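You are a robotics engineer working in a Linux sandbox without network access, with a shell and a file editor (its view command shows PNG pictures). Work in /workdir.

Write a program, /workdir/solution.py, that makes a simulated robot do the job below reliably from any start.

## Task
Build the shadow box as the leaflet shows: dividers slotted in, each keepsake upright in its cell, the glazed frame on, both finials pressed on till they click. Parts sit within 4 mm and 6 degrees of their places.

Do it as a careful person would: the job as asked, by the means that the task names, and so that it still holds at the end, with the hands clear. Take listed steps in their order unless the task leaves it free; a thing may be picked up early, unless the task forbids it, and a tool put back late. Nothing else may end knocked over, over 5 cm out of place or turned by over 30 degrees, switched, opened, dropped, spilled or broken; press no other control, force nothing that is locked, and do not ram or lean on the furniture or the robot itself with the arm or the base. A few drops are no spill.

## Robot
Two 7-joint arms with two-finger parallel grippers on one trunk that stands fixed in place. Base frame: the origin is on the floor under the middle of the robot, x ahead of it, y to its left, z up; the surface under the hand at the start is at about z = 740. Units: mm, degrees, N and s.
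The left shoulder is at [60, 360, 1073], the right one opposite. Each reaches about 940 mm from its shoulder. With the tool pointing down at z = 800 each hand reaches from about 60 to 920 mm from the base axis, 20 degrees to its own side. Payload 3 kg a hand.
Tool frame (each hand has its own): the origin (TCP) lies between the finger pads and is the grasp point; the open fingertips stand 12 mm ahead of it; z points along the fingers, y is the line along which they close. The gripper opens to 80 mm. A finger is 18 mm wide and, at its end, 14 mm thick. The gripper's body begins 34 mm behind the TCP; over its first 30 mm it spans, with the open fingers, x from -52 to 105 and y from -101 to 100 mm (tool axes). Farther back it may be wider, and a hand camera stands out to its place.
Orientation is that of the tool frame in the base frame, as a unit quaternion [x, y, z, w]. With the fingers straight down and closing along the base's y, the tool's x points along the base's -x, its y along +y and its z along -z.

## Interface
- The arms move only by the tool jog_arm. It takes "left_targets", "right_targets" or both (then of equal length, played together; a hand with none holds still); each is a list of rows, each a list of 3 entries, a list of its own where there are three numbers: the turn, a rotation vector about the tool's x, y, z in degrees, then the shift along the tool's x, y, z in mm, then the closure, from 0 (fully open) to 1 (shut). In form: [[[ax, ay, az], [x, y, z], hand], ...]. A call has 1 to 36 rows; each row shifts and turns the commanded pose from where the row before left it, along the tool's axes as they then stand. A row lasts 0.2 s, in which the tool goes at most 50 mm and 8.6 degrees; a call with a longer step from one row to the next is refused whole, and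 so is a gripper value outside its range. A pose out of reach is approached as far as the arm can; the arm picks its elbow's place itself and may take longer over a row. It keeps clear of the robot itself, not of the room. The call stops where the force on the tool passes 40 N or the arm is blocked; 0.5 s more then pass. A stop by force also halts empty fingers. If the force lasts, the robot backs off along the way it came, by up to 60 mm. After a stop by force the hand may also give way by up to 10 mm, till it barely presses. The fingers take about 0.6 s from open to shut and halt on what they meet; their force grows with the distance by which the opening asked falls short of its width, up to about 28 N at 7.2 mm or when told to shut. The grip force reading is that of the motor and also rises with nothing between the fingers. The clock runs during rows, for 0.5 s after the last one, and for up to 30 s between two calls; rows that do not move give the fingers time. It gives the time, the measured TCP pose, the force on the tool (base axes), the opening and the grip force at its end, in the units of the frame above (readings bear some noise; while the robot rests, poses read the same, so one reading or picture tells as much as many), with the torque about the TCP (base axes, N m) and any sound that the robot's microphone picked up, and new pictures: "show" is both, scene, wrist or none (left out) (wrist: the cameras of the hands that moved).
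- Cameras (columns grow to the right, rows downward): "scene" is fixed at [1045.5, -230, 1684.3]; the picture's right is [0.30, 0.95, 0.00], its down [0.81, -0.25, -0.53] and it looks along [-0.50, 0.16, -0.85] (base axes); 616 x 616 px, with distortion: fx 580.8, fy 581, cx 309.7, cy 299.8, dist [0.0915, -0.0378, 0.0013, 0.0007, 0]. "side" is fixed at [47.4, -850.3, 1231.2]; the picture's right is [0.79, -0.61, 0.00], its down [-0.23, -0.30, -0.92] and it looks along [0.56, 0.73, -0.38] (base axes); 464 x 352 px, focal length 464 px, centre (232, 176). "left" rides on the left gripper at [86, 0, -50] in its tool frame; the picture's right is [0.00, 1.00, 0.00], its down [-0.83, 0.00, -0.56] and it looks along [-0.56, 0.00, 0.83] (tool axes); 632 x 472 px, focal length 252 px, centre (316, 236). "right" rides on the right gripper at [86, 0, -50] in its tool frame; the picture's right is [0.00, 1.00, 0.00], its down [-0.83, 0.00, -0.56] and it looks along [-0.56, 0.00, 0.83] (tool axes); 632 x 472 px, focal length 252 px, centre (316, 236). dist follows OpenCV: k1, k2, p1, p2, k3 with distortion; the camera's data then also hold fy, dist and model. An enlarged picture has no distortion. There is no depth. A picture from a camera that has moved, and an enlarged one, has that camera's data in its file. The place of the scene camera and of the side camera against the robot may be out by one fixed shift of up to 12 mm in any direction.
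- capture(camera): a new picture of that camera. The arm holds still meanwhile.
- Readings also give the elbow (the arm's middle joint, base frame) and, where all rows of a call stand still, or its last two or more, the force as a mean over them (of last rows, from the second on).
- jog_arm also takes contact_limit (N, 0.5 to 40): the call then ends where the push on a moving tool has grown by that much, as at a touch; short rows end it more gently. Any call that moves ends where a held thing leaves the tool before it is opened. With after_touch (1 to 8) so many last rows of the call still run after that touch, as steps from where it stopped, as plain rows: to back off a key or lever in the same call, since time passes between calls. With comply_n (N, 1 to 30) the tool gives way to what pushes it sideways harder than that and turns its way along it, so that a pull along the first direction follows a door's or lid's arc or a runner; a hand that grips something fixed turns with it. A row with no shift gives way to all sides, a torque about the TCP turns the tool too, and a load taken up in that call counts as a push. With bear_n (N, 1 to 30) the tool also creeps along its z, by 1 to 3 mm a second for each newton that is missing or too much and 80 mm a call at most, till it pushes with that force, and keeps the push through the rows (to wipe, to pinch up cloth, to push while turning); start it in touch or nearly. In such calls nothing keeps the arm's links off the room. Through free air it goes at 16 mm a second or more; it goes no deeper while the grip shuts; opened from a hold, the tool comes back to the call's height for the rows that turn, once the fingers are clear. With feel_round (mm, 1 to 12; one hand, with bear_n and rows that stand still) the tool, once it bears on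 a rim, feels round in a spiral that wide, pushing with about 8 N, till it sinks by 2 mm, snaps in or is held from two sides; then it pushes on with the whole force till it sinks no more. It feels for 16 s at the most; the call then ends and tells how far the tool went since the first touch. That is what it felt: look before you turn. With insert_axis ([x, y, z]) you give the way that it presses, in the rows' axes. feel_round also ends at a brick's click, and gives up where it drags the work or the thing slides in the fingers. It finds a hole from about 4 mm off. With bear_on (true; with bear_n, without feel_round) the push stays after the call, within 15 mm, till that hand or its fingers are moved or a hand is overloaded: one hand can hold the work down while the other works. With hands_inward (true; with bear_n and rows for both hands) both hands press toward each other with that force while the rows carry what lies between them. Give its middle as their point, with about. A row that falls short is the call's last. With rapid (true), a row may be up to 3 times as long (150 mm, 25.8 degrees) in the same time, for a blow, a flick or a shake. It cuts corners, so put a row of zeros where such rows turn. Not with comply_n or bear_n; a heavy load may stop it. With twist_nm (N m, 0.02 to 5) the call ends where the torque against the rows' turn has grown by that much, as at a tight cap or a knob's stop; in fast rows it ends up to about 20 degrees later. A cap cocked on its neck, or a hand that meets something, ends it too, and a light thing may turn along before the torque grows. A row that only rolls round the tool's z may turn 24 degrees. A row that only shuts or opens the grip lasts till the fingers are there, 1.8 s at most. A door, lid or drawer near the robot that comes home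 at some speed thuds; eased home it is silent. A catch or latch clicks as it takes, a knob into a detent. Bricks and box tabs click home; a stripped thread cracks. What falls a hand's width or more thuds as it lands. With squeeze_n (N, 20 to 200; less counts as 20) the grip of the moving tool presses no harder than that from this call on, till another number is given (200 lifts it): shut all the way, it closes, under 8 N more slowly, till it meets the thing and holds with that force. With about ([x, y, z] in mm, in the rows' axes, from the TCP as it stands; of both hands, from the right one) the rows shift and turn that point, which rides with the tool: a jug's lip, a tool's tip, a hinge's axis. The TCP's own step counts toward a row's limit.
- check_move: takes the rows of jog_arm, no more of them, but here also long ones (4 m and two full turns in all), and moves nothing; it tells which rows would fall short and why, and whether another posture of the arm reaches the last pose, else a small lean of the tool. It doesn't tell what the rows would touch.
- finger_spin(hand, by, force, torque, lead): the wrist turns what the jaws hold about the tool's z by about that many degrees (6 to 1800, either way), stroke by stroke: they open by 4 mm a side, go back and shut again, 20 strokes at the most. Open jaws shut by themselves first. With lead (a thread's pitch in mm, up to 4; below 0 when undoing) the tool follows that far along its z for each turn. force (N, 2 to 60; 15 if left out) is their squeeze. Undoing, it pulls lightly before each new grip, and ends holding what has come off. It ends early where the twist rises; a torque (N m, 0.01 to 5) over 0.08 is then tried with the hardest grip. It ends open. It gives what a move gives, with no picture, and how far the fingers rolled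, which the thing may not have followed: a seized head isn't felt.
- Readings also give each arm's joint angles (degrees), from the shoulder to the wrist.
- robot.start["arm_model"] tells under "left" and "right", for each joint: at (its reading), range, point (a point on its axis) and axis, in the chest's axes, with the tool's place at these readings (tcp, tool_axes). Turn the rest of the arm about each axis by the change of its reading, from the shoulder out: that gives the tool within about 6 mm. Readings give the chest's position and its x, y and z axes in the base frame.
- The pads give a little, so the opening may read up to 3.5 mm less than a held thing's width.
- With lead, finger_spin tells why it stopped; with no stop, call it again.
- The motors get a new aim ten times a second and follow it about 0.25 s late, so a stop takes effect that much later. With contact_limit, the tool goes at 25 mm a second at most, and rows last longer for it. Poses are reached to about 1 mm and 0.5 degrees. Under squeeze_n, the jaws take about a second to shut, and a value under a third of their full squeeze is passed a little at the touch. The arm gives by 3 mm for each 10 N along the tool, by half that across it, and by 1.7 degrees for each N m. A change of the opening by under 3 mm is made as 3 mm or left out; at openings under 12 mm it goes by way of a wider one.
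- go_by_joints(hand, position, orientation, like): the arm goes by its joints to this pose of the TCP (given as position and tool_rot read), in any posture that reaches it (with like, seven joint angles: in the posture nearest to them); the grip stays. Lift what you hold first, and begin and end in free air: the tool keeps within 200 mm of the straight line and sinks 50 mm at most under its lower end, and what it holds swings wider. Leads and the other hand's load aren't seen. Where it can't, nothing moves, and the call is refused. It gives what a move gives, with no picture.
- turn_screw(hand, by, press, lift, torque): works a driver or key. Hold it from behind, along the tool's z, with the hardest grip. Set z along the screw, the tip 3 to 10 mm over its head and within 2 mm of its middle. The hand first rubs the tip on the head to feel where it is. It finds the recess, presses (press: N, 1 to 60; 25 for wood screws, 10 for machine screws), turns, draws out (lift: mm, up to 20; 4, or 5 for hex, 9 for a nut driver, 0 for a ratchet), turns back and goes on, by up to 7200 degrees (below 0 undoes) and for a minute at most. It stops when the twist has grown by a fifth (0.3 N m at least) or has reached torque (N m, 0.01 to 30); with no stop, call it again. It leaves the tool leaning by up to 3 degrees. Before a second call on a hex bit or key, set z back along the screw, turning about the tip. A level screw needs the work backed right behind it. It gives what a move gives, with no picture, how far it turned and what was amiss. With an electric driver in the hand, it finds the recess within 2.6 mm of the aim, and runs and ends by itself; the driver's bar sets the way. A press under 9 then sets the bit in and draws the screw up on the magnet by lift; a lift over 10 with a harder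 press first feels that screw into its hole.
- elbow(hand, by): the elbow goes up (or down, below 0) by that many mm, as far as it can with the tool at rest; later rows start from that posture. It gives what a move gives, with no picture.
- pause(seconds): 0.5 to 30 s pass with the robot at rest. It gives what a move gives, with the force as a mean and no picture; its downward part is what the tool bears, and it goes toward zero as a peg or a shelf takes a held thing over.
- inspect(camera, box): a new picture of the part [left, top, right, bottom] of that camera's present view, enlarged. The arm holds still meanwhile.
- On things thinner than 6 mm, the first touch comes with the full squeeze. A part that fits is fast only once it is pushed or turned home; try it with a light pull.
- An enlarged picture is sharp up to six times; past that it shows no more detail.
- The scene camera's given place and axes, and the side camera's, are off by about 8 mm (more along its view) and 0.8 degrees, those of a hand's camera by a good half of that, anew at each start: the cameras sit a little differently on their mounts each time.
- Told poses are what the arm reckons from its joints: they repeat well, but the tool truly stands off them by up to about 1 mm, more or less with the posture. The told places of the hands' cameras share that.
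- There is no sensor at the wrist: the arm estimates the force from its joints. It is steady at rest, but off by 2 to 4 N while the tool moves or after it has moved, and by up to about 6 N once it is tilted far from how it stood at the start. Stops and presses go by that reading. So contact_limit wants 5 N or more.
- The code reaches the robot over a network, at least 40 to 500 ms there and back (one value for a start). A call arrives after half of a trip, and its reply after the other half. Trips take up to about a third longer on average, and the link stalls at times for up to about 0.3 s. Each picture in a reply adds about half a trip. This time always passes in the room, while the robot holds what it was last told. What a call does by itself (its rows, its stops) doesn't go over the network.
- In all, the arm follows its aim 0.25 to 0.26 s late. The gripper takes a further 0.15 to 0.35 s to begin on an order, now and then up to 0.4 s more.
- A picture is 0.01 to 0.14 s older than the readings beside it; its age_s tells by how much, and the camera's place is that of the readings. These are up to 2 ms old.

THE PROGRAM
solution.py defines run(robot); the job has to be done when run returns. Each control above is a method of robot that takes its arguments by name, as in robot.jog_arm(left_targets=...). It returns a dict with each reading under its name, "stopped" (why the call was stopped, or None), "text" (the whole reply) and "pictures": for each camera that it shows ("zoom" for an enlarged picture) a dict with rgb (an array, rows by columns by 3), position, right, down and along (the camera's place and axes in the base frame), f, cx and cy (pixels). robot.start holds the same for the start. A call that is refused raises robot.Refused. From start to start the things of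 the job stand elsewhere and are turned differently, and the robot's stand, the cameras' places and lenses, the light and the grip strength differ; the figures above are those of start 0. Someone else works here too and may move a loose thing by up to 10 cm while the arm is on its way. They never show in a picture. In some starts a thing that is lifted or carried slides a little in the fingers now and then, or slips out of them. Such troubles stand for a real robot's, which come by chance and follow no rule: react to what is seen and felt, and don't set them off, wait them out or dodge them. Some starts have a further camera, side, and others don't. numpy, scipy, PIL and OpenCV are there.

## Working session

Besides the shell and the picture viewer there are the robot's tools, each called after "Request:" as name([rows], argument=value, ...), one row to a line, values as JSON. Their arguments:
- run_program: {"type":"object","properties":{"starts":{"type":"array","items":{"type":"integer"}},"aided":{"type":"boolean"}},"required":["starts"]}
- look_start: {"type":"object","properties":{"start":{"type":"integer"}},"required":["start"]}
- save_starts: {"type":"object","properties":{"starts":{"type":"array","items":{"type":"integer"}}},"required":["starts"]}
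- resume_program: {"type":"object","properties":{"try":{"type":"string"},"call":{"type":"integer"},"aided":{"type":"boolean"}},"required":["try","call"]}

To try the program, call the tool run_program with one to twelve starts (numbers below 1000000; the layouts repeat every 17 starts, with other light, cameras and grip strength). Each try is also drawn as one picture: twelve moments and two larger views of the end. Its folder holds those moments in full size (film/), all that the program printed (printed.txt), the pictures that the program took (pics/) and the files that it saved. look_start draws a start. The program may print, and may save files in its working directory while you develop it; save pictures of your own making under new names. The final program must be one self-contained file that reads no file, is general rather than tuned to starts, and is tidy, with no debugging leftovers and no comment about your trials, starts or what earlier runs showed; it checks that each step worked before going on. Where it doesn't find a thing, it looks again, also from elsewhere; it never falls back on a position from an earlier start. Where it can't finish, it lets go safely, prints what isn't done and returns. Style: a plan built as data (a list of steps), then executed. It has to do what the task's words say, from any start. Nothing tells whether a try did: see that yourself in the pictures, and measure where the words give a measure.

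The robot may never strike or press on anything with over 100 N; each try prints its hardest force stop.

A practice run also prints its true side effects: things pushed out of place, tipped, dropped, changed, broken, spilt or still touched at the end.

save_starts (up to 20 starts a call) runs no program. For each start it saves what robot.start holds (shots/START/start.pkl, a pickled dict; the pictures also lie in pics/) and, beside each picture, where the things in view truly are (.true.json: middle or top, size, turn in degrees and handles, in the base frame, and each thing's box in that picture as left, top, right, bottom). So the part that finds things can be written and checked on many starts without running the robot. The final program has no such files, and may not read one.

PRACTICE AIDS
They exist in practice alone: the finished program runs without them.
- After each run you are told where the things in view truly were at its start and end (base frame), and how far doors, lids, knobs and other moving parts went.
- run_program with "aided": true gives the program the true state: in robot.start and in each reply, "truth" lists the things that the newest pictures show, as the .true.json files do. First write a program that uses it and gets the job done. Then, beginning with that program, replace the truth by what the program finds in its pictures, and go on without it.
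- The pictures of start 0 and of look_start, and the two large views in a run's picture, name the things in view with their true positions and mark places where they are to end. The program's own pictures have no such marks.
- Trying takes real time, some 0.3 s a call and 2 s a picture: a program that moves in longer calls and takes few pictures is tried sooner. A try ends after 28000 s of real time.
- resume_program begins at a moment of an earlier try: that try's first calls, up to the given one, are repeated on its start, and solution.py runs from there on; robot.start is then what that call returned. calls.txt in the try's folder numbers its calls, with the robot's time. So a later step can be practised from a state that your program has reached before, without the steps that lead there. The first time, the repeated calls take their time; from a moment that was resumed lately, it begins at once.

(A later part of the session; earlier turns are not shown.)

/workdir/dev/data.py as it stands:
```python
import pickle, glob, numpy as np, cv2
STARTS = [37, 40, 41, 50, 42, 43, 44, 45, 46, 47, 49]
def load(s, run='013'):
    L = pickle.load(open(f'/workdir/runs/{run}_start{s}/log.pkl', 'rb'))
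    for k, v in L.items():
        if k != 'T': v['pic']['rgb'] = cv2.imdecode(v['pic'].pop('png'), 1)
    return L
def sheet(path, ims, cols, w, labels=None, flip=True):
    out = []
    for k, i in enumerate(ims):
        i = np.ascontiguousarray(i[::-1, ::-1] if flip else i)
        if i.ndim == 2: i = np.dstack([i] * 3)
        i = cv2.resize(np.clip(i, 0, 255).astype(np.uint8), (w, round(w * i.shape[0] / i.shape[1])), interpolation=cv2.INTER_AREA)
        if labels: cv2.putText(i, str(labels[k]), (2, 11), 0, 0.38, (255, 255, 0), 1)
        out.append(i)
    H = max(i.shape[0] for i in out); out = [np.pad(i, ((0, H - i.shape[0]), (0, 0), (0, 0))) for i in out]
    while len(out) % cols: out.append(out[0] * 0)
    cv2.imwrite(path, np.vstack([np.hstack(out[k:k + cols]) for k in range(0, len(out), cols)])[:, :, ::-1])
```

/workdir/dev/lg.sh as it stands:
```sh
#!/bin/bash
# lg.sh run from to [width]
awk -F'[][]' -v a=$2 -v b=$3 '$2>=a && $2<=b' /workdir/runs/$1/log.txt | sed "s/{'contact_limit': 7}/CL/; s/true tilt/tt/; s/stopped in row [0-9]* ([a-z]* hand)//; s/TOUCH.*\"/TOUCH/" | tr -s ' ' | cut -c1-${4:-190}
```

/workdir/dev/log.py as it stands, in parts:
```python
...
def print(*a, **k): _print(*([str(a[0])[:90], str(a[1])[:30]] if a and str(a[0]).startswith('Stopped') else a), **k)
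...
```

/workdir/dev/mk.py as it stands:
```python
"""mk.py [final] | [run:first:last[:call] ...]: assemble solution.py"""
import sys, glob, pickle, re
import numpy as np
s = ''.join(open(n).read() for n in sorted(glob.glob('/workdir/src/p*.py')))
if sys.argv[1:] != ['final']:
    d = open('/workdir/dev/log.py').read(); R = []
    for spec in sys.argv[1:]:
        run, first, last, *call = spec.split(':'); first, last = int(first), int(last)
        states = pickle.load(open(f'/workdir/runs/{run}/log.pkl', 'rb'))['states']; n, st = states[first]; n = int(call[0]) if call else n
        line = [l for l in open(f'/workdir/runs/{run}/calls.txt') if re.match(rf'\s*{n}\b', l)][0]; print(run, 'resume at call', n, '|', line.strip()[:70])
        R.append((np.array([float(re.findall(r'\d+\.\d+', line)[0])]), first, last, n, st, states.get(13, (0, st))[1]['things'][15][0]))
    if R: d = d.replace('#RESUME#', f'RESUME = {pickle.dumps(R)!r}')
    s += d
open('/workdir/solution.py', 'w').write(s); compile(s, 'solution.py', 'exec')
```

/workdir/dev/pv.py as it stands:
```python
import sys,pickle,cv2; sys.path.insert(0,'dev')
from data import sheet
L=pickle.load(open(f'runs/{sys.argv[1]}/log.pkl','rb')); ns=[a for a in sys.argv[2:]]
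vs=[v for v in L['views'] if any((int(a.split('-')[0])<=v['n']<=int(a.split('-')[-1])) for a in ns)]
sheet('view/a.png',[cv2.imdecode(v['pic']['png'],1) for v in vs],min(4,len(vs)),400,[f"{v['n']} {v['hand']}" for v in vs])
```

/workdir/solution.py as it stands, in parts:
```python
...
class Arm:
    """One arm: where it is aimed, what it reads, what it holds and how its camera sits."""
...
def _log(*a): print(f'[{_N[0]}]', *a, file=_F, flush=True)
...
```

```bash
cd /workdir && dev/lg.sh 049_start199 290 1160 170 | grep -v -E 'edges|align|elbow|check|settle|round|picked|examined shadow|shift_of.*\[-?[01]\.. -?[01]\..?\]' | head -150
```

```text
[290] transfer left cost 52.1 open 49.8 drop 24 grip [ 0. 0. 17.] pick [310.6 122. 764.7] [0. 0. 0. 0.] put [546.9 1.5 795. ] [ 0. 0. -0. 0.4]
[297] jog left CL [310.2, 121.3, 765.3] F [-0.7, 1.4, 0.6] w 49.9 []
[306] jog left CL [546.2, 1.4, 794.0] F [0.6, 0.5, 1.5] w 34.1 []
[313] examined case [488.8 0.8 748. ] yaw -89.6 tilt 0.0 
[320] examined watch face [545.7 1.5 753.7] yaw 0.0 tilt 0.0 
[320] misplacement [1.1 0.3]
[320] STEP 6 stand in the cotton reel at (-66, 58)
[327] examined cotton reel [287.1 45.2 747.8] yaw 0.0 tilt 0.0 
[327] misplacement [260.1 6.2]
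[327] misplacement [260.1 6.2]
[333] transfer left cost 0.6 open 41.8 drop 0 grip [ 0. 0. 30.] pick [287.1 45.2 777.8] [0. 0. 0. 0.] put [546.3 67.2 784. ] [ 0. 0. -0. 0.4]
[336] jog left CL [287.5, 45.0, 778.3] F [0.1, 0.7, -0.4] w 41.8 []
[339] jog left {} [362.0, 51.7, 841.4] F [-0.8, 2.1, 0.5] w 0.0 [': the held thing left the tool; the commanded pose is now the measured one']
[339] SETBACK : the held thing left the tool; the commanded pose is now the measured one
[346] examined case [488.8 0.7 748. ] yaw -89.6 tilt 0.0 
[358] assign cotton reel True [319. 24.1 748. ] yaw 0.0 tilt 0.0
[370] examined cotton reel [318.7 37.2 762. ] yaw -82.8 tilt 90.0 
[370] misplacement [229.9 4.5]
[370] misplacement [229.9 4.5]
[370] ASIDE cotton reel
[373] transfer right cost 36.8 open 41.8 drop 0 grip [ 5.6 0. 14.6] pick [320.6 22.8 767.6] [19.8 2.5 -0. 97.2] put [343.7 64.5 768.4] [-47.6 -15.5 0. 108. ]
[382] jog right CL [320.9, 23.2, 766.7] F [0.9, -0.3, 0.7] w 42.0 []
[391] jog right CL [343.5, 63.6, 767.2] F [0.3, -2.6, 1.6] w 26.2 []
[398] examined case [488.9 1.4 748. ] yaw -90.0 tilt 0.0 
[405] examined cotton reel [343.9 65.2 747.9] yaw 0.0 tilt 0.0 
[405] misplacement [203. 6.1]
[405] misplacement [203. 6.1]
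[415] transfer left cost 2.6 open 41.8 drop 0 grip [ 0. 0. 30.] pick [343.9 65.2 777.9] [0. 0. 0. 0.] put [546.9 67.4 784. ] [-0. -0. 0. 0.]
[419] jog left CL [344.0, 64.8, 777.4] F [-0.6, 0.5, 0.5] w 41.8 []
[426] jog left CL [546.6, 67.6, 783.5] F [-0.2, 1.4, 2.9] w 26.6 []
[433] examined case [488.9 0.9 748. ] yaw -89.5 tilt 0.0 
[440] examined cotton reel [546.5 68.4 753.9] yaw 0.0 tilt 0.0 
[440] misplacement [1. 0.1]
[440] STEP 7 stand in the thimble at (66, 0)
[449] examined thimble [318.1 263.4 748.1] yaw 0.0 tilt 0.0 
[449] misplacement [370.5 5.9]
[449] misplacement [370.5 5.9]
[455] transfer left cost 6.4 open 32.8 drop 0 grip [ 1.3 0. 22.6] pick [319.3 263.4 770.7] [ 0. 8. -0. 0.] put [490.6 -64.7 776.6] [-2.5 7.6 0. 18.5]
[462] jog left CL [319.7, 263.2, 771.4] F [-1.1, 0.8, 1.0] w 33.0 []
[472] jog left CL [491.6, -64.1, 777.4] F [-1.5, 2.0, 0.7] w 17.2 [": TOUCH]
[479] examined case [488.8 1.1 748. ] yaw -89.5 tilt 0.0 
[486] examined thimble [489.9 -64.7 754.1] yaw 0.0 tilt 0.0 
[486] misplacement [0.5 0.1]
[486] STEP 8 stand in the rose at (0, 0)
[493] examined rose [308.3 -94.3 747.7] yaw 0.0 tilt 0.0 
[493] misplacement [204.2 6.3]
[493] misplacement [204.2 6.3]
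[499] transfer left cost 14.7 open 47.2 drop 4 grip [ 0. 0. 21.] pick [308.3 -94.3 768.7] [0. 0. 0. 0.] put [488.8 1.1 779. ] [ 0. 0. -0. -35.5]
[505] shift_of rose [ 0.4 -0.6]
[506] jog left CL [308.5, -93.6, 768.4] F [-0.3, 1.1, -0.1] w 47.1 []
[509] jog left {} [348.5, -71.7, 831.0] F [-1.2, 1.7, -0.1] w 0.0 [': the held thing left the tool; the commanded pose is now the measured one']
[509] SETBACK : the held thing left the tool; the commanded pose is now the measured one
[516] examined case [489. 1.3 748. ] yaw -89.5 tilt 0.0 
[528] assign rose True [311. -93.9 748. ] yaw 0.0 tilt 0.0
[535] examined rose [310.5 -93.5 748. ] yaw 0.0 tilt 0.0 
[535] misplacement [202.1 6. ]
[535] misplacement [202.1 6. ]
[541] transfer left cost 14.7 open 47.2 drop 4 grip [ 0. 0. 21.] pick [310.5 -93.5 769. ] [0. 0. 0. 0.] put [489. 1.3 779. ] [ 0. -0. 0. -35.5]
[547] shift_of rose [-0. -0.4]
[548] jog left CL [309.6, -93.9, 768.7] F [-0.2, 1.8, 0.9] w 47.1 []
[558] jog left CL [488.1, 1.8, 777.9] F [0.9, 1.3, 0.6] w 31.2 []
[565] examined case [488.9 1.3 748. ] yaw -89.5 tilt 0.0 
[572] examined rose [487.9 2.2 754.9] yaw 0.0 tilt 0.0 
[572] misplacement [1.4 0.9]
[572] STEP 9 stand in the toadstool at (-66, 0)
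[582] examined toadstool [373.6 396.9 747.7] yaw 0.0 tilt 0.0 
[582] misplacement [349. 6.3]
[582] misplacement [349. 6.3]
[591] transfer left cost 10.9 open 46.2 drop 2 grip [ 0. 0. 23.] pick [373.6 396.9 770.7] [0. 0. 0. 0.] put [488.4 67.3 779. ] [ 0. 0. -0. -35.5]
[596] jog left CL [373.7, 396.5, 770.4] F [-0.1, 1.3, -0.5] w 46.6 []
[606] jog left CL [488.3, 67.5, 777.7] F [0.1, 1.1, -0.9] w 31.2 []
[613] examined case [489.4 2. 748. ] yaw -89.3 tilt 0.0 
[621] examined toadstool [488.1 68.7 754.2] yaw 0.0 tilt 0.0 
[621] misplacement [0.9 0.2]
[621] STEP 10 stand in the nest at (66, -58)
[628] examined nest [569. 403. 747.7] yaw 0.0 tilt 0.0 
[628] misplacement [487.4 6.3]
[628] misplacement [487.4 6.3]
[634] transfer left cost 1.3 open 29.6 drop 0 grip [ 0. 0. 27.] pick [569. 403. 774.7] [0. 0. 0. 0.] put [432.1 -64.7 781. ] [ 0. 0. -0. 0.7]
[638] jog left CL [569.6, 403.1, 773.8] F [-0.3, 0.5, 0.1] w 29.5 []
[648] jog left CL [433.1, -65.7, 780.5] F [-0.1, 1.6, 2.1] w 15.0 []
[655] examined case [489.3 1.9 748. ] yaw -89.3 tilt 0.0 
[662] examined nest [432.5 -66. 753.5] yaw 0.0 tilt 0.0 
[662] misplacement [1.3 0.5]
[662] STEP 11 stand in the china knob at (0, -58)
[672] examined china knob [411.2 183.1 747.5] yaw 0.0 tilt 0.0 
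[672] misplacement [183. 6.5]
[672] misplacement [183. 6.5]
[678] transfer left cost 3.6 open 43.5 drop 0 grip [ 0. 0. 23.] pick [411.2 183.1 770.5] [0. 0. 0. 0.] put [431.3 1.2 777. ] [ 0. -0. 0. -35.3]
[685] jog left CL [410.8, 183.1, 770.4] F [-0.1, 0.4, 0.8] w 44.0 []
[693] jog left CL [431.0, 1.1, 776.8] F [0.0, 1.3, -0.6] w 28.6 []
[700] examined case [489.2 1.5 748. ] yaw -89.3 tilt 0.0 
[707] examined china knob [430.6 1.4 754. ] yaw 0.0 tilt 0.0 
[707] misplacement [0.8 0. ]
[707] STEP 12 stand in the cog at (-66, -58)
[717] examined cog [357.1 314.3 747. ] yaw 0.0 tilt 0.0 
[717] misplacement [258.1 7. ]
[717] misplacement [258.1 7. ]
[723] transfer left cost 1.2 open 29.8 drop 0 grip [ 0. 0. 18.] pick [357.1 314.3 765. ] [0. 0. 0. 0.] put [430.4 66.8 772. ] [ 0. 0. -0. 0.7]
[728] shift_of cog [ 0.1 -0.4]
[729] jog left CL [357.2, 313.7, 765.3] F [-0.7, 1.2, -0.5] w 29.7 []
[739] jog left CL [429.8, 67.3, 771.6] F [0.0, 0.6, 0.9] w 14.5 []
[746] examined case [489.2 1.9 748. ] yaw -89.3 tilt 0.0 
[753] examined cog [429.8 67.2 752.9] yaw 0.0 tilt 0.0 
[753] misplacement [0.6 1.1]
[758] examined case [489.4 1.9 748. ] yaw -89.3 tilt 0.0 
[758] shift_of ink bottle [ 1.7 -0.3]
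[758] shift_of thimble [ 0.9 -1.2]
[758] shift_of rose [-1. 0.4]
[758] shift_of nest [ 0.5 -1.3]
[758] STEP 13 lay on the glazed frame at (0, 0)
[767] examined glazed frame [ 510.8 -274.4 748. ] yaw 89.7 tilt 0.0 
[767] misplacement [279. 34.]
[774] transfer right cost 6.2 open 30.6 drop 0 grip [ 0. 91. 16.8] pick [ 419.8 -273.9 764.8] [-0. 0. 0. 89.7] put [398.4 0.8 798.8] [ 0. -0. 0. 90.7]
[782] jog right CL [420.3, -274.2, 764.2] F [1.6, -0.7, 0.1] w 30.1 []
[790] jog right CL [398.3, 1.9, 797.6] F [0.6, -3.2, 1.3] w 15.4 []
[797] examined glazed frame [489.5 0.8 782. ] yaw 89.9 tilt 0.0 
[797] misplacement [2.4 0. ]
[803] examined glazed frame [489.4 0.6 782. ] yaw -90.1 tilt 0.0 
[803] shift_of ink bottle [2.1 5.4]
[803] shift_of watch face [1.2 6.8]
[803] shift_of cotton reel [3.2 7. ]
[803] shift_of thimble [1. 8.]
[803] shift_of rose [1. 9.6]
[803] shift_of toadstool [ 3.6 10.1]
[803] shift_of nest [ 1. 10.2]
[803] shift_of china knob [ 2.3 13.4]
[803] shift_of cog [ 4. 12.1]
[810] misplacement [6.7 0.2]
[817] misplacement [7.6 0.6]
[824] misplacement [8.4 0.1]
[831] misplacement [9.3 0.1]
[841] misplacement [9.8 0.7]
[848] misplacement [10.9 0.1]
[855] misplacement [10.2 0.3]
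[862] misplacement [13.4 0.5]
[869] STEP 13 take off the glazed frame at (275.0, 22.0)
[874] examined glazed frame [489.7 0.6 782. ] yaw -90.1 tilt 0.0 
[875] transfer right cost 6.2 open 30.6 drop 0 grip [ 0. 91. 16.8] pick [398.7 0.8 798.8] [-0. 0. 0. 89.9] put [ 420. -274. 764.8] [-0. 0. 0. 89.7]
[881] jog right CL [399.3, 1.0, 798.5] F [0.1, -2.1, 0.1] w 31.0 []
[890] jog right CL [420.1, -274.3, 764.4] F [-1.1, -1.4, 1.3] w 15.6 []
[897] examined case [489.8 1.1 748. ] yaw -90.0 tilt 0.0 
[902] examined glazed frame [ 511.8 -274.7 748. ] yaw 89.7 tilt 0.0 
[902] STEP 4 stand in the ink bottle at (66, 58)
[909] examined ink bottle [549.9 -59. 754.1] yaw 0.0 tilt 0.0 
[909] misplacement [6.2 0.1]
[909] misplacement [6.2 0.1]
[916] transfer right cost 6.4 open 18.5 drop 0 grip [ 0. 0. 29.5] pick [549.9 -59. 783.6] [0. 0. 0. 0.] put [547.9 -64.8 783.5] [ 0. -0. 0. 0.]
[923] jog right CL [549.5, -59.1, 783.5] F [0.9, -2.2, 0.0] w 18.3 []
[933] jog right CL [547.9, -64.9, 783.8] F [0.2, -0.7, 0.2] w 13.6 [": TOUCH]
```

```bash
cd /workdir && dev/lg.sh 049_start199 774 797 200; python -c "
import pickle
L=pickle.load(open('runs/049_start199/log.pkl','rb'))
for j in L['joints']:
    if 774<=j[0]<=797: print(j[0],j[1],j[2][0],j[3][0],j[3][1],j[3][2],j[3][3])
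"; sed -n 782,797p runs/049_start199/calls.txt | tr '\n' ';'; echo; dev/lg.sh 049_start203 715 812 170 | grep -v -E 'edges|elbow|check|settle|round|shift_of.*\[ ?-?[01]\..? +-?[01]\..? ?\]'
```

```text
[774] edges case [772, 774] shift [ 0. 0.4 -0. ] -0.36 tilt 0.0 q 0.60 
[774] edges case [772, 774] shift [-0. 11.9 -0. ] -0.45 tilt 0.0 q 0.43 
[774] transfer right cost 6.2 open 30.6 drop 0 grip [ 0. 91. 16.8] pick [ 419.8 -273.9 764.8] [-0. 0. 0. 89.7] put [398.4 0.8 798.8] [ 0. -0. 0. 90.7]
[780] align [-0.2 -0.3 0.3] [-0.0, -0.32, 0.0, 0.15] aim [0. 0. 0.]
[781] edges glazed frame [781] shift [-1.1 -0.3 -0. ] 0.03 tilt 0.0 q 0.96 
[782] jog right CL [420.3, -274.2, 764.2] F [1.6, -0.7, 0.1] w 30.1 []
[784] picked w 15.6 short [-0.3 0. -0.9]
[789] align [-0.1 -0.3 -0.1] [0.24, 0.08, -0.0, -0.18] aim [0. 0. 0.]
[790] jog right CL [398.3, 1.9, 797.6] F [0.6, -3.2, 1.3] w 15.4 []
[797] edges glazed frame [795, 797] shift [ 0.2 -1.7 -0. ] -0.24 tilt 0.0 q 0.87 
[797] edges glazed frame [795, 797] shift [ 0.2 -1.7 -0. ] -0.24 tilt 0.0 q 0.87 
[797] edges glazed frame [795, 797] shift [ 0.2 -1.7 0.2] -0.26 tilt 0.1 q 0.89 
[797] edges glazed frame [795, 797] shift [ 0.1 0.1 -0.1] -0.02 tilt 0.1 q 0.89 
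[797] examined glazed frame [489.5 0.8 782. ] yaw 89.9 tilt 0.0 
[797] misplacement [2.4 0. ]
775 jog_arm [589.0, 410.3, 950.8] [461.9, -183.1, 853.4] [-0.705, 0.709, -0.004, 0.0] [162.1, -297.1, 1377.1] [46.6, 7.2, -21.8, 149.3, 5.7, 23.9, -69.8]
776 jog_arm [589.2, 410.0, 950.9] [421.3, -273.4, 779.5] [-0.706, 0.708, -0.002, 0.002] [203.9, -284.9, 1355.9] [34.8, 15.4, -14.3, 158.1, 28.8, 7.5, -97.4]
777 jog_arm [589.2, 410.0, 950.9] [420.4, -274.4, 779.5] [-0.706, 0.708, 0.001, 0.0] [204.0, -285.9, 1357.0] [34.8, 15.3, -14.6, 158.1, 28.5, 8.2, -97.4]
778 jog_arm [589.2, 410.0, 950.9] [419.4, -273.3, 779.7] [-0.706, 0.708, 0.001, 0.0] [203.0, -284.8, 1357.1] [35.0, 15.2, -14.6, 158.2, 28.5, 8.1, -97.2]
779 jog_arm [589.2, 410.0, 950.9] [419.7, -274.2, 779.9] [-0.703, 0.711, 0.001, -0.001] [203.0, -284.8, 1357.1] [34.9, 15.3, -14.7, 158.1, 28.5, 8.2, -96.9]
780 jog_arm [589.2, 410.0, 950.9] [419.6, -274.2, 779.9] [-0.706, 0.708, -0.002, 0.002] [203.1, -286.1, 1357.1] [34.6, 15.3, -14.2, 158.4, 28.8, 7.4, -97.5]
782 jog_arm [589.1, 410.0, 950.9] [420.3, -274.2, 764.2] [-0.706, 0.708, -0.002, 0.002] [220.9, -282.0, 1346.1] [29.8, 18.6, -8.8, 157.0, 32.3, 4.9, -100.4]
783 jog_arm [589.2, 409.9, 950.9] [420.3, -274.2, 763.9] [-0.706, 0.708, -0.002, 0.002] [220.9, -282.0, 1346.1] [29.8, 18.7, -8.8, 157.0, 32.2, 5.0, -100.4]
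784 jog_arm [589.2, 410.0, 950.8] [419.4, -274.0, 784.2] [-0.706, 0.708, -0.001, 0.001] [199.0, -288.0, 1360.0] [35.7, 14.3, -15.7, 158.7, 26.9, 8.3, -96.0]
785 jog_arm [589.3, 410.1, 950.8] [398.3, 1.3, 824.5] [0.708, -0.706, 0.004, -0.001] [155.9, -211.0, 1346.9] [64.7, 18.6, -16.2, 138.0, 11.4, 24.4, -51.2]
786 jog_arm [589.2, 410.1, 950.8] [398.3, 1.3, 824.5] [0.708, -0.706, 0.004, -0.001] [155.9, -211.0, 1346.9] [64.7, 18.6, -16.2, 138.0, 11.4, 24.4, -51.2]
787 jog_arm [589.2, 410.2, 950.8] [398.0, 1.7, 818.8] [0.708, -0.706, 0.003, -0.001] [157.9, -206.9, 1344.0] [64.3, 19.5, -15.7, 137.9, 11.9, 23.7, -51.5]
788 jog_arm [589.2, 410.2, 950.8] [398.7, 1.1, 819.7] [0.711, -0.703, 0.002, 0.001] [158.8, -208.0, 1345.1] [64.0, 19.4, -15.5, 137.7, 11.9, 24.1, -52.2]
789 jog_arm [589.2, 410.2, 950.8] [398.3, 1.2, 819.8] [0.708, -0.706, -0.002, -0.001] [159.0, -209.1, 1345.1] [63.5, 19.3, -15.0, 137.9, 12.8, 23.8, -52.6]
790 jog_arm [589.2, 410.2, 950.8] [398.3, 1.9, 797.6] [0.708, -0.706, -0.001, -0.001] [165.2, -193.2, 1332.9] [63.8, 22.9, -14.6, 137.0, 15.9, 21.3, -54.7]
791 jog_arm [589.2, 410.2, 950.8] [398.5, 2.0, 797.3] [0.708, -0.706, -0.001, -0.002] [166.2, -192.1, 1332.9] [63.8, 23.0, -14.6, 137.0, 15.9, 21.2, -54.7]
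792 jog_arm [589.2, 410.2, 950.8] [398.6, 1.6, 831.3] [0.708, -0.706, -0.001, -0.002] [153.0, -214.9, 1349.8] [65.4, 17.6, -17.0, 138.1, 12.1, 25.3, -52.0]
794 jog_arm [589.2, 410.3, 950.8] [524.4, 77.5, 952.7] [0.001, 0.991, -0.002, -0.132] [195.8, -171.0, 1301.9] [64.0, 32.2, -28.4, 92.9, 25.0, 72.7, 27.3]
796 jog_arm [589.1, 410.5, 950.7] [524.7, -72.5, 952.2] [0.001, 0.991, -0.002, -0.132] [176.1, -235.9, 1352.0] [63.4, 18.3, -36.0, 114.6, 19.2, 65.7, 17.3]
782 1232.1 s jog_arm;783 1233.9 s jog_arm;784 1235.0 s jog_arm;785 1238.8 s jog_arm;786 1239.6 s jog_arm;787 1241.0 s jog_arm;788 1242.3 s jog_arm;789 1243.7 s jog_arm;790 1245.9 s jog_arm;791 1247.2 s jog_arm;792 1249.1 s jog_arm;793 1249.2 s check_move;794 1254.0 s jog_arm;795 1254.0 s inspect;796 1256.4 s jog_arm;797 1256.5 s inspect;
[718] examined cog [531.5 287.4 746.3] yaw -172.3 tilt 23.3 
[718] misplacement [226.8 8.2]
[718] misplacement [226.8 8.2]
[724] transfer left cost 8.4 open 29.8 drop 0 grip [ 1.3 0. 18.6] pick [525.4 286.6 763.9] [ 2. -15.2 0. 7.7] put [676. 113.2 772.6] [-0.3 8. 0. 2. ]
[728] align [-0.1 0.2 0.2] [0.05, -0.22, 0.0, 0.18] aim [0. 0. 0.]
[730] jog left CL [525.5, 286.8, 764.0] F [0.4, -3.0, 0.9] w 30.0 []
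[732] picked w 15.1 short [0.2 0. 0.1]
[739] align [ 0.6 0.1 -0.5] [-0.08, 0.03, 0.0, -0.01] aim [0. 0. 0.]
[740] jog left CL [676.7, 113.1, 772.7] F [-0.8, -0.7, 2.1] w 15.0 []
[747] examined case [735. 49.6 748. ] yaw -87.9 tilt 0.0 
[754] examined cog [676. 112.4 752.8] yaw 0.0 tilt 0.0 
[754] misplacement [1.7 1.2]
[759] examined case [734.9 49.5 748. ] yaw -87.9 tilt 0.0 
[759] shift_of nest [ 0.8 -2.9]
[759] shift_of china knob [-0.3 -2.4]
[759] STEP 13 lay on the glazed frame at (0, 0)
[766] examined glazed frame [ 759.3 -225.3 748. ] yaw 90.3 tilt 0.0 
[766] misplacement [279.2 34. ]
[772] transfer right cost 7.1 open 30.6 drop 0 grip [ 0. 91. 16.8] pick [ 668.3 -225.8 764.8] [-0. 0. 0. 90.3] put [643.9 46.3 798.8] [ 0. 0. -0. 92.1]
[778] align [-0.1 -0.1 -0.4] [0.41, -0.08, 0.0, 0.02] aim [0. 0. 0.]
[780] jog right CL [668.4, -226.2, 764.4] F [-2.9, 1.1, -2.8] w 30.2 []
[782] picked w 15.7 short [-0.4 0. -0.4]
[787] align [-0.2 -0.3 -0. ] [-0.16, 0.16, 0.0, 0.02] aim [0. 0. 0.]
[788] jog right CL [644.8, 46.7, 798.5] F [-0.5, -1.0, -0.9] w 15.7 []
[795] examined glazed frame [734.8 50.5 782. ] yaw 92.1 tilt 0.0 
[795] misplacement [0.9 0. ]
[800] examined glazed frame [735.1 50.3 782. ] yaw -87.8 tilt 0.0 
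[800] shift_of toadstool [-0.3 -2.4]
[800] shift_of nest [2.6 3.7]
[800] shift_of china knob [ 0.7 -2.9]
[800] shift_of cog [ 0.5 -2.9]
[810] misplacement [3. 3.]
[810] STEP 13 take off the glazed frame at (276.0, 14.0)
```

```bash
cd /workdir && python dev/pv.py 049_start199 756 758 772 774 795 797; python -c "
import pickle
L=pickle.load(open('runs/049_start199/log.pkl','rb'))
for j in L['joints']:
    if 752<=j[0]<=777: print(j[0],j[1],j[2][0],j[3][0],j[3][1],j[3][2],j[3][3])
"
```

```text
752 jog_arm [430.7, -8.0, 859.5] [591.0, -408.7, 951.4] [-0.002, 1.0, 0.002, 0.002] [181.9, -334.0, 1375.1] [40.4, 9.6, -46.1, 129.2, 10.2, 44.3, -12.7]
755 jog_arm [524.4, 76.9, 930.0] [590.9, -408.8, 951.4] [-0.002, 1.0, 0.002, 0.002] [181.9, -334.0, 1375.1] [40.4, 9.6, -46.1, 129.3, 10.2, 44.3, -12.7]
757 jog_arm [524.9, -73.6, 929.9] [591.0, -408.6, 951.4] [-0.002, 1.0, 0.002, 0.002] [181.9, -334.0, 1375.1] [40.4, 9.6, -46.0, 129.2, 10.2, 44.3, -12.7]
759 jog_arm [576.9, 320.2, 947.3] [591.0, -408.7, 951.2] [-0.002, 1.0, 0.002, 0.002] [181.9, -334.0, 1375.1] [40.4, 9.7, -46.0, 129.2, 10.2, 44.3, -12.8]
760 jog_arm [588.8, 410.1, 951.1] [591.1, -408.8, 951.1] [-0.002, 1.0, 0.002, 0.002] [181.9, -334.0, 1375.1] [40.3, 9.7, -46.0, 129.2, 10.2, 44.3, -12.7]
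762 elbow [588.9, 409.7, 951.2] [591.1, -408.9, 951.1] [-0.002, 1.0, 0.002, 0.002] [181.9, -334.0, 1375.1] [40.3, 9.7, -46.0, 129.2, 10.2, 44.3, -12.7]
763 jog_arm [589.0, 409.8, 951.0] [544.5, -196.2, 920.0] [-0.003, 0.992, 0.0, -0.129] [190.9, -268.8, 1358.0] [52.5, 16.1, -36.1, 122.9, 15.6, 59.5, 6.2]
765 elbow [589.0, 409.8, 951.0] [544.5, -196.2, 920.0] [-0.003, 0.992, 0.0, -0.129] [190.9, -268.8, 1358.0] [52.5, 16.1, -36.1, 122.9, 15.6, 59.5, 6.2]
766 jog_arm [589.3, 409.8, 950.8] [545.1, -346.5, 919.5] [-0.003, 0.992, 0.0, -0.129] [193.2, -308.1, 1366.9] [45.4, 13.3, -44.6, 128.0, 11.0, 57.9, -7.0]
770 elbow [589.3, 409.8, 950.8] [545.1, -346.5, 919.5] [-0.003, 0.992, 0.0, -0.129] [193.2, -308.1, 1366.9] [45.4, 13.3, -44.6, 128.0, 11.0, 57.9, -7.0]
771 jog_arm [589.1, 410.0, 950.8] [413.8, 36.7, 930.0] [0.704, -0.698, 0.095, 0.091] [139.0, -224.0, 1359.0] [69.8, 14.6, -19.4, 121.0, -6.0, 56.8, -36.3]
773 jog_arm [589.3, 410.0, 950.8] [564.0, 39.2, 930.8] [0.704, -0.698, 0.095, 0.091] [204.9, -176.0, 1300.0] [59.0, 32.0, -21.0, 95.6, -0.9, 63.7, -50.0]
775 jog_arm [589.0, 410.3, 950.8] [461.9, -183.1, 853.4] [-0.705, 0.709, -0.004, 0.0] [162.1, -297.1, 1377.1] [46.6, 7.2, -21.8, 149.3, 5.7, 23.9, -69.8]
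776 jog_arm [589.2, 410.0, 950.9] [421.3, -273.4, 779.5] [-0.706, 0.708, -0.002, 0.002] [203.9, -284.9, 1355.9] [34.8, 15.4, -14.3, 158.1, 28.8, 7.5, -97.4]
777 jog_arm [589.2, 410.0, 950.9] [420.4, -274.4, 779.5] [-0.706, 0.708, 0.001, 0.0] [204.0, -285.9, 1357.0] [34.8, 15.3, -14.6, 158.1, 28.5, 8.2, -97.4]
```

View /workdir/view/a.png

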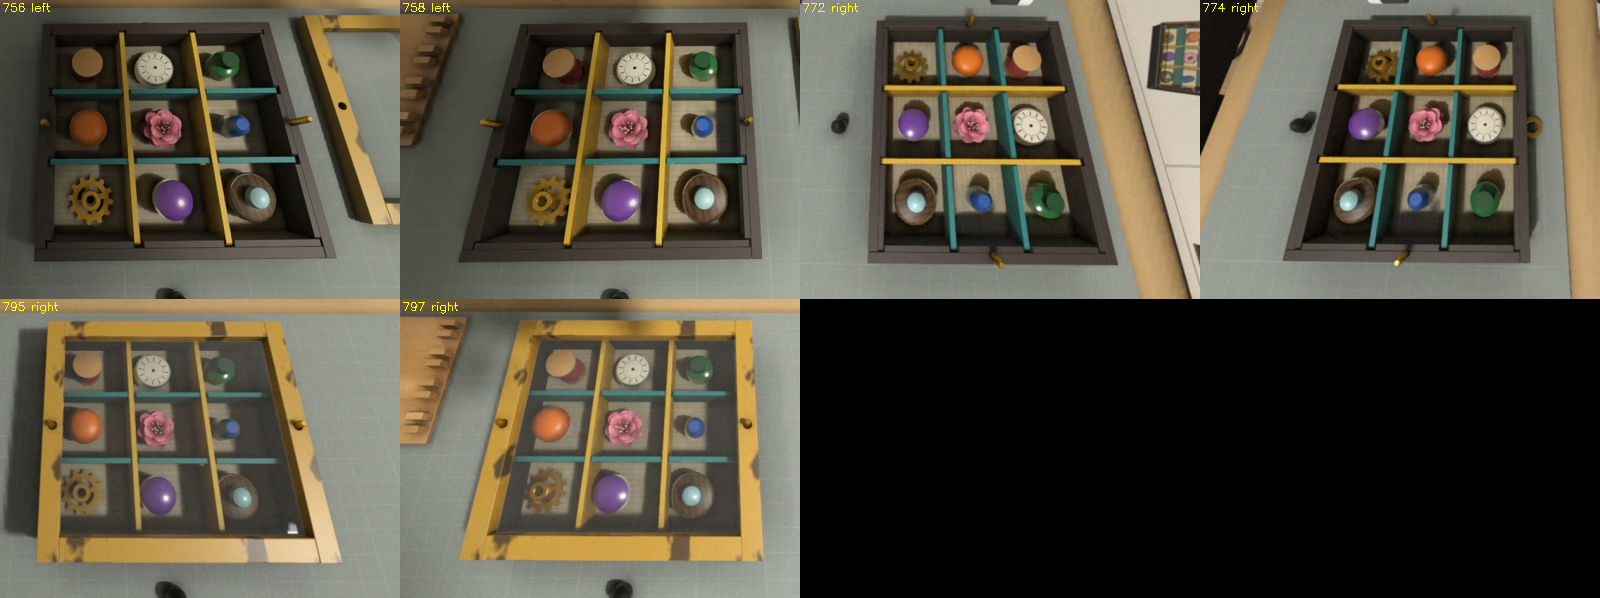

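```bash
cd /workdir && dev/lg.sh 049_start203 810 856 170 | grep -E 'misplacement|STEP|examined|transfer'; python dev/mk.py 049_start199:13:13 && cat >> solution.py <<'E'

def HOOK(s):
    s.amend = lambda: None
    old = Arm.read
    def read(a, reply):
        T = reply.get('truth') or []
        _log('TRUTH', a.name, reply[a.name + '_position'], reply[a.name + '_ft_force'], reply[a.name + '_ft_torque'], [(t['name'].split()[-1], t['centre'], t['tilt'], t['yaw']) for t in T if any(k in t['name'] for k in ('case', 'frame', 'knob', 'bottle'))])
        return old(a, reply)
    Arm.read = read
E
```

```text
[810] misplacement [3. 3.]
[810] STEP 13 take off the glazed frame at (276.0, 14.0)
[815] examined glazed frame [734.9 50.4 782. ] yaw -87.9 tilt 0.0 
[816] transfer right cost 7.2 open 30.6 drop 0 grip [ 0. 91. 16.8] pick [644. 47. 798.8] [-0. -0. 0. 92.1] put [ 668.5 -225.5 764.8] [-0. -0. 0. 90.3]
[835] examined case [735.5 49. 748. ] yaw -87.8 tilt 0.0 
[840] examined glazed frame [ 759.9 -225.1 748. ] yaw 90.4 tilt 0.0 
[840] STEP 10 stand in the nest at (66, -58)
[847] examined nest [679.6 -19.7 753.8] yaw 0.0 tilt 0.0 
[847] misplacement [0.7 0.2]
[852] examined case [735.9 49.3 748. ] yaw -87.8 tilt 0.0 
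[852] STEP 13 lay on the glazed frame at (0, 0)
049_start199 resume at call 758 | 758 1198.0 s inspect
```

Request:
resume_program(try="049_start199", call=758, aided=true)

```text
start 199: the program ran to its end; ended at 1261 s after 47 calls; force stops 0; side effects: none; picture: runs/050_start199/film.png
truly, at the start (base frame, mm): shadow box case middle [500.0, 0.0, 774.0], turned -90.0 degrees; long teal divider middle [494.0, 270.0, 766.0], turned -90.0 degrees; short yellow divider middle [562.0, 270.0, 766.0], turned -90.0 degrees; long teal divider middle [528.0, 270.0, 766.0], turned -90.0 degrees; short yellow divider middle [596.0, 270.0, 766.0], turned -90.0 degrees; red cotton reel middle [287.0, 45.0, 760.0], turned -84.0 degrees; white watch face middle [310.0, 122.0, 753.0], turned -96.0 degrees; tiny green ink bottle middle [507.0, 431.0, 756.0], turned 13.0 degrees; orange toadstool middle [373.0, 396.0, 761.0], turned 35.0 degrees; pink cast rose middle [308.0, -95.0, 757.0], turned -170.0 degrees; blue thimble middle [318.0, 263.0, 759.0], turned 176.0 degrees; gold cog middle [357.0, 314.0, 754.0], turned -165.0 degrees; purple china knob middle [411.0, 183.0, 759.0], turned -5.0 degrees; small brown nest middle [569.0, 403.0, 760.0], turned 20.0 degrees; glazed gold frame middle [510.0, -275.0, 754.0], turned -90.0 degrees; black finial middle [355.0, 0.0, 756.0], turned 108.0 degrees
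truly, at the end (base frame, mm): shadow box case middle [499.0, 2.0, 774.0], turned -89.0 degrees; long teal divider middle [460.0, 1.0, 767.0], turned -89.0 degrees; short yellow divider middle [489.0, -32.0, 767.0], turned 1.0 degrees; long teal divider middle [518.0, 2.0, 767.0], turned -90.0 degrees; short yellow divider middle [490.0, 35.0, 767.0], turned 1.0 degrees; red cotton reel middle [546.0, 69.0, 766.0], turned -57.0 degrees; white watch face middle [547.0, 2.0, 759.0], turned -96.0 degrees; tiny green ink bottle middle [549.0, -64.0, 766.0], turned 106.0 degrees; orange toadstool middle [488.0, 69.0, 767.0], turned -1.0 degrees; pink cast rose middle [488.0, 2.0, 763.0], turned 159.0 degrees; blue thimble middle [490.0, -64.0, 765.0], turned -165.0 degrees; gold cog middle [429.0, 67.0, 760.0], turned -164.0 degrees; purple china knob middle [431.0, 1.0, 765.0], turned -41.0 degrees; small brown nest middle [432.0, -66.0, 766.0], turned 19.0 degrees; glazed gold frame middle [489.0, 2.0, 788.0], turned -90.0 degrees; black finial middle [355.0, 0.0, 756.0], turned 108.0 degrees
56s cpu 3s n 802 FINAL
```

```bash
cd /workdir && grep TRUTH runs/050_start199/log.txt | sed -n 14,40p | cut -c1-330; dev/lg.sh 049_start203 800 810 200; grep -h "shift_of" runs/04[39]*/log.txt | wc -l
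```

```text
[779] TRUTH right [419.7, -273.7, 779.8] [0.5, -1.4, -0.7] [0.13, -0.03, -0.16] [('case', [499.0, 2.0, 774.0], 0, -89.0), ('bottle', [549.0, -64.0, 766.0], 0, 106.0), ('knob', [431.0, 1.0, 765.0], 0, -41.0), ('frame', [510.0, -275.0, 754.0], 0, -90.0)]
[780] TRUTH right [418.9, -273.7, 779.5] [0.2, -1.3, -0.4] [0.11, 0.0, -0.04] [('case', [499.0, 2.0, 774.0], 0, -89.0), ('bottle', [549.0, -64.0, 766.0], 0, 106.0), ('knob', [431.0, 1.0, 765.0], 0, -41.0), ('frame', [510.0, -275.0, 754.0], 0, -90.0)]
[782] TRUTH right [418.8, -274.4, 763.9] [0.7, -0.4, -0.1] [0.01, -0.04, 0.02] [('case', [499.0, 2.0, 774.0], 0, -89.0), ('bottle', [549.0, -64.0, 766.0], 0, 106.0), ('knob', [431.0, 1.0, 765.0], 0, -41.0), ('frame', [510.0, -275.0, 754.0], 0, -90.0)]
[783] TRUTH right [418.9, -274.1, 764.0] [1.2, -0.2, 0.0] [-0.22, 0.06, -0.06] [('case', [499.0, 2.0, 774.0], 0, -89.0), ('bottle', [549.0, -64.0, 766.0], 0, 106.0), ('knob', [431.0, 1.0, 765.0], 0, -41.0), ('frame', [510.0, -275.0, 754.0], 0, -90.0)]
[784] TRUTH right [419.1, -274.1, 784.4] [0.3, -1.4, -2.4] [-0.05, 0.21, -0.07] [('case', [499.0, 2.0, 774.0], 0, -89.0), ('bottle', [549.0, -64.0, 766.0], 0, 106.0), ('knob', [431.0, 1.0, 765.0], 0, -41.0), ('frame', [510.0, -276.0, 774.0], 1, -90.0)]
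[785] TRUTH right [398.5, 2.3, 824.8] [0.9, -0.1, -2.3] [-0.05, 0.31, 0.05] [('case', [499.0, 2.0, 774.0], 0, -89.0), ('bottle', [549.0, -64.0, 766.0], 0, 106.0), ('knob', [431.0, 1.0, 765.0], 0, -41.0), ('frame', [490.0, 2.0, 814.0], 0, -90.0)]
[786] TRUTH right [398.5, 2.2, 824.8] [0.9, -0.1, -2.2] [-0.03, 0.32, 0.04] [('case', [499.0, 2.0, 774.0], 0, -89.0), ('bottle', [549.0, -64.0, 766.0], 0, 106.0), ('knob', [431.0, 1.0, 765.0], 0, -41.0), ('frame', [490.0, 2.0, 814.0], 0, -90.0)]
[787] TRUTH right [398.3, 2.1, 818.5] [0.2, 0.1, -1.5] [-0.09, 0.2, 0.07] [('case', [499.0, 2.0, 774.0], 0, -89.0), ('bottle', [549.0, -64.0, 766.0], 0, 106.0), ('knob', [431.0, 1.0, 765.0], 0, -41.0), ('frame', [489.0, 1.0, 808.0], 0, -90.0)]
[788] TRUTH right [398.1, 2.2, 820.2] [0.7, -0.7, -2.0] [0.02, 0.27, -0.08] [('case', [499.0, 2.0, 774.0], 0, -89.0), ('bottle', [549.0, -64.0, 766.0], 0, 106.0), ('knob', [431.0, 1.0, 765.0], 0, -41.0), ('frame', [489.0, 1.0, 810.0], 0, -90.0)]
[789] TRUTH right [398.3, 2.4, 798.0] [-2.1, -3.4, 2.7] [0.01, 0.08, -0.19] [('case', [499.0, 2.0, 774.0], 0, -89.0), ('bottle', [549.0, -64.0, 766.0], 0, 106.0), ('knob', [431.0, 1.0, 765.0], 0, -41.0), ('frame', [489.0, 2.0, 788.0], 0, -90.0)]
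[790] TRUTH right [398.3, 2.4, 797.4] [0.4, -2.4, 0.9] [0.03, 0.05, -0.12] [('case', [499.0, 2.0, 774.0], 0, -89.0), ('bottle', [549.0, -64.0, 766.0], 0, 106.0), ('knob', [431.0, 1.0, 765.0], 0, -41.0), ('frame', [489.0, 2.0, 788.0], 0, -90.0)]
[791] TRUTH right [398.7, 2.3, 831.3] [0.5, -2.0, 0.0] [0.19, 0.08, -0.24] [('case', [499.0, 2.0, 774.0], 0, -89.0), ('bottle', [549.0, -64.0, 766.0], 0, 106.0), ('knob', [431.0, 1.0, 765.0], 0, -41.0), ('frame', [489.0, 2.0, 788.0], 0, -90.0)]
[793] TRUTH right [524.0, 77.0, 954.2] [-0.1, -1.6, -1.2] [-0.05, -0.01, -0.02] [('case', [499.0, 2.0, 774.0], 0, -89.0), ('bottle', [549.0, -64.0, 766.0], 0, 106.0), ('knob', [431.0, 1.0, 765.0], 0, -41.0), ('frame', [489.0, 2.0, 788.0], 0, -90.0)]
[795] TRUTH right [523.5, -73.2, 953.6] [1.0, -2.1, -0.6] [0.16, 0.11, -0.01] [('case', [499.0, 2.0, 774.0], 0, -89.0), ('bottle', [549.0, -64.0, 766.0], 0, 106.0), ('knob', [431.0, 1.0, 765.0], 0, -41.0), ('frame', [489.0, 2.0, 788.0], 0, -90.0)]
[797] TRUTH left [588.7, 410.0, 948.0] [-1.3, 1.5, 0.8] [-0.07, -0.2, 0.04] [('case', [499.0, 2.0, 774.0], 0, -89.0), ('bottle', [549.0, -64.0, 766.0], 0, 106.0), ('knob', [431.0, 1.0, 765.0], 0, -41.0), ('frame', [489.0, 2.0, 788.0], 0, -90.0)]
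[798] TRUTH right [523.5, -73.2, 953.6] [1.0, -2.1, -0.6] [0.17, 0.1, -0.02] [('case', [499.0, 2.0, 774.0], 0, -89.0), ('bottle', [549.0, -64.0, 766.0], 0, 106.0), ('knob', [431.0, 1.0, 765.0], 0, -41.0), ('frame', [489.0, 2.0, 788.0], 0, -90.0)]
[799] TRUTH right [571.3, -321.5, 951.4] [0.2, -0.7, -0.9] [0.07, 0.16, -0.04] [('case', [499.0, 2.0, 774.0], 0, -89.0), ('bottle', [549.0, -64.0, 766.0], 0, 106.0), ('knob', [431.0, 1.0, 765.0], 0, -41.0), ('frame', [489.0, 2.0, 788.0], 0, -90.0)]
[800] TRUTH right [571.3, -321.2, 951.3] [0.4, -0.6, -0.8] [0.06, 0.18, -0.04] [('case', [499.0, 2.0, 774.0], 0, -89.0), ('bottle', [549.0, -64.0, 766.0], 0, 106.0), ('knob', [431.0, 1.0, 765.0], 0, -41.0), ('frame', [489.0, 2.0, 788.0], 0, -90.0)]
[801] TRUTH right [588.2, -410.9, 949.6] [0.3, -0.4, -0.4] [0.02, 0.18, -0.02] [('case', [499.0, 2.0, 774.0], 0, -89.0), ('bottle', [549.0, -64.0, 766.0], 0, 106.0), ('knob', [431.0, 1.0, 765.0], 0, -41.0), ('frame', [489.0, 2.0, 788.0], 0, -90.0)]
[800] edges glazed frame [798, 800] shift [ 0.4 -0.2 -0. ] 0.02 tilt 0.0 q 0.86 
[800] edges glazed frame [798, 800] shift [ 0.4 -0.2 -0. ] 0.02 tilt 0.0 q 0.86 
[800] examined glazed frame [735.1 50.3 782. ] yaw -87.8 tilt 0.0 
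[800] shift_of ink bottle [-0.6 -0.5]
[800] shift_of watch face [ 1.5 -0.3]
[800] shift_of cotton reel [ 1.1 -1.2]
[800] shift_of thimble [-0.6 -0.3]
[800] shift_of rose [ 0.9 -1.7]
[800] shift_of toadstool [-0.3 -2.4]
[800] shift_of nest [2.6 3.7]
[800] shift_of china knob [ 0.7 -2.9]
[800] shift_of cog [ 0.5 -2.9]
[807] round nest [803, 805, 807] shift [0.7 0.6 0.3] tilt 27 like [1.4 1.8 2. ] 
[810] round nest [803, 805, 807, 810] shift [ 1.9 2.4 -3. ] tilt 25 like [1.3 1.9 2. 1. ] 
[810] misplacement [3. 3.]
[810] STEP 13 take off the glazed frame at (276.0, 14.0)
643
```

```bash
cd /workdir && cat > solution.py <<'E'
def run(robot):
    r = robot.capture(camera='right')
    r2 = robot.capture(camera='scene')
    print(r['right_position'], r['right_ft_force'], r['right_ft_torque'], [(t['name'].split()[-1], t['centre'], t['tilt'], t['yaw']) for t in r2['truth'] if any(k in t['name'] for k in ('case', 'frame', 'knob', 'bottle'))])
E
```

```text
(no output)
```

Request:
resume_program(try="049_start199", call=789, aided=true)

```text
start 199: the program crashed; ended at 1244 s after 2 calls; force stops 0; side effects: shadow lid is still touched; picture: runs/051_start199/film.png
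truly, at the start (base frame, mm): shadow box case middle [500.0, 0.0, 774.0], turned -90.0 degrees; long teal divider middle [494.0, 270.0, 766.0], turned -90.0 degrees; short yellow divider middle [562.0, 270.0, 766.0], turned -90.0 degrees; long teal divider middle [528.0, 270.0, 766.0], turned -90.0 degrees; short yellow divider middle [596.0, 270.0, 766.0], turned -90.0 degrees; red cotton reel middle [287.0, 45.0, 760.0], turned -84.0 degrees; white watch face middle [310.0, 122.0, 753.0], turned -96.0 degrees; tiny green ink bottle middle [507.0, 431.0, 756.0], turned 13.0 degrees; orange toadstool middle [373.0, 396.0, 761.0], turned 35.0 degrees; pink cast rose middle [308.0, -95.0, 757.0], turned -170.0 degrees; blue thimble middle [318.0, 263.0, 759.0], turned 176.0 degrees; gold cog middle [357.0, 314.0, 754.0], turned -165.0 degrees; purple china knob middle [411.0, 183.0, 759.0], turned -5.0 degrees; small brown nest middle [569.0, 403.0, 760.0], turned 20.0 degrees; glazed gold frame middle [510.0, -275.0, 754.0], turned -90.0 degrees; black finial middle [355.0, 0.0, 756.0], turned 108.0 degrees
truly, at the end (base frame, mm): shadow box case middle [499.0, 2.0, 774.0], turned -89.0 degrees; long teal divider middle [460.0, 1.0, 767.0], turned -89.0 degrees; short yellow divider middle [489.0, -32.0, 767.0], turned 1.0 degrees; long teal divider middle [518.0, 2.0, 767.0], turned -90.0 degrees; short yellow divider middle [490.0, 35.0, 767.0], turned 1.0 degrees; red cotton reel middle [546.0, 69.0, 766.0], turned -57.0 degrees; white watch face middle [547.0, 2.0, 759.0], turned -96.0 degrees; tiny green ink bottle middle [549.0, -64.0, 766.0], turned 106.0 degrees; orange toadstool middle [488.0, 69.0, 767.0], turned -1.0 degrees; pink cast rose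 middle [488.0, 2.0, 763.0], turned 159.0 degrees; blue thimble middle [490.0, -64.0, 765.0], turned -165.0 degrees; gold cog middle [429.0, 67.0, 760.0], turned -164.0 degrees; purple china knob middle [431.0, 1.0, 765.0], turned -41.0 degrees; small brown nest middle [432.0, -66.0, 766.0], turned 19.0 degrees; glazed gold frame middle [489.0, 1.0, 809.0], turned -90.0 degrees; black finial middle [355.0, 0.0, 756.0], turned 108.0 degrees
Traceback (most recent call last):
  File "solution.py", line 4, in run
    print(r['right_position'], r['right_ft_force'], r['right_ft_torque'], [(t['name'].split()[-1], t['centre'], t['tilt'], t['yaw']) for t in r2['truth'] if any(k in t['name'] for k in ('case', 'frame', 'knob', 'bottle'))])
          ~^^^^^^^^^^^^^^^^^^
KeyError: 'right_position'
```

```bash
cd /workdir && cat > solution.py <<'E'
def run(robot):
    r2 = robot.capture(camera='scene')
    print(robot.start.get('right_position'), robot.start.get('right_ft_force'), [(t['name'].split()[-1], t['centre'], t['tilt'], t['yaw']) for t in r2['truth'] if any(k in t['name'] for k in ('case', 'frame', 'knob', 'bottle'))])
E
```

```text
(no output)
```

Request:
resume_program(try="049_start199", call=790, aided=true)

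```text
start 199: the program ran to its end; ended at 1246 s after 1 calls; force stops 0; side effects: shadow lid is still touched; picture: runs/052_start199/film.png
truly, at the start (base frame, mm): shadow box case middle [500.0, 0.0, 774.0], turned -90.0 degrees; long teal divider middle [494.0, 270.0, 766.0], turned -90.0 degrees; short yellow divider middle [562.0, 270.0, 766.0], turned -90.0 degrees; long teal divider middle [528.0, 270.0, 766.0], turned -90.0 degrees; short yellow divider middle [596.0, 270.0, 766.0], turned -90.0 degrees; red cotton reel middle [287.0, 45.0, 760.0], turned -84.0 degrees; white watch face middle [310.0, 122.0, 753.0], turned -96.0 degrees; tiny green ink bottle middle [507.0, 431.0, 756.0], turned 13.0 degrees; orange toadstool middle [373.0, 396.0, 761.0], turned 35.0 degrees; pink cast rose middle [308.0, -95.0, 757.0], turned -170.0 degrees; blue thimble middle [318.0, 263.0, 759.0], turned 176.0 degrees; gold cog middle [357.0, 314.0, 754.0], turned -165.0 degrees; purple china knob middle [411.0, 183.0, 759.0], turned -5.0 degrees; small brown nest middle [569.0, 403.0, 760.0], turned 20.0 degrees; glazed gold frame middle [510.0, -275.0, 754.0], turned -90.0 degrees; black finial middle [355.0, 0.0, 756.0], turned 108.0 degrees
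truly, at the end (base frame, mm): shadow box case middle [499.0, 1.0, 774.0], turned -90.0 degrees; long teal divider middle [461.0, 1.0, 767.0], turned -90.0 degrees; short yellow divider middle [490.0, -33.0, 767.0], turned 0.0 degrees; long teal divider middle [519.0, 0.0, 767.0], turned -90.0 degrees; short yellow divider middle [491.0, 33.0, 767.0], turned 0.0 degrees; red cotton reel middle [550.0, 73.0, 766.0], turned -59.0 degrees; white watch face middle [548.0, 7.0, 759.0], turned -98.0 degrees; tiny green ink bottle middle [549.0, -60.0, 766.0], turned 104.0 degrees; orange toadstool middle [492.0, 76.0, 767.0], turned -3.0 degrees; pink cast rose middle [490.0, 10.0, 763.0], turned 157.0 degrees; blue thimble middle [490.0, -57.0, 765.0], turned -168.0 degrees; gold cog middle [434.0, 78.0, 760.0], turned -167.0 degrees; purple china knob middle [433.0, 13.0, 765.0], turned -43.0 degrees; small brown nest middle [432.0, -56.0, 766.0], turned 16.0 degrees; glazed gold frame middle [489.0, 0.0, 788.0], turned -90.0 degrees; black finial middle [355.0, 0.0, 756.0], turned 108.0 degrees
[398.3, 1.7, 797.7] [0.6, -3.2, 1.3] [('case', [499.0, 1.0, 774.0], 0, -90.0), ('bottle', [549.0, -60.0, 766.0], 0, 104.0), ('knob', [433.0, 13.0, 765.0], 0, -43.0), ('frame', [489.0, 0.0, 788.0], 0, -90.0)]
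```

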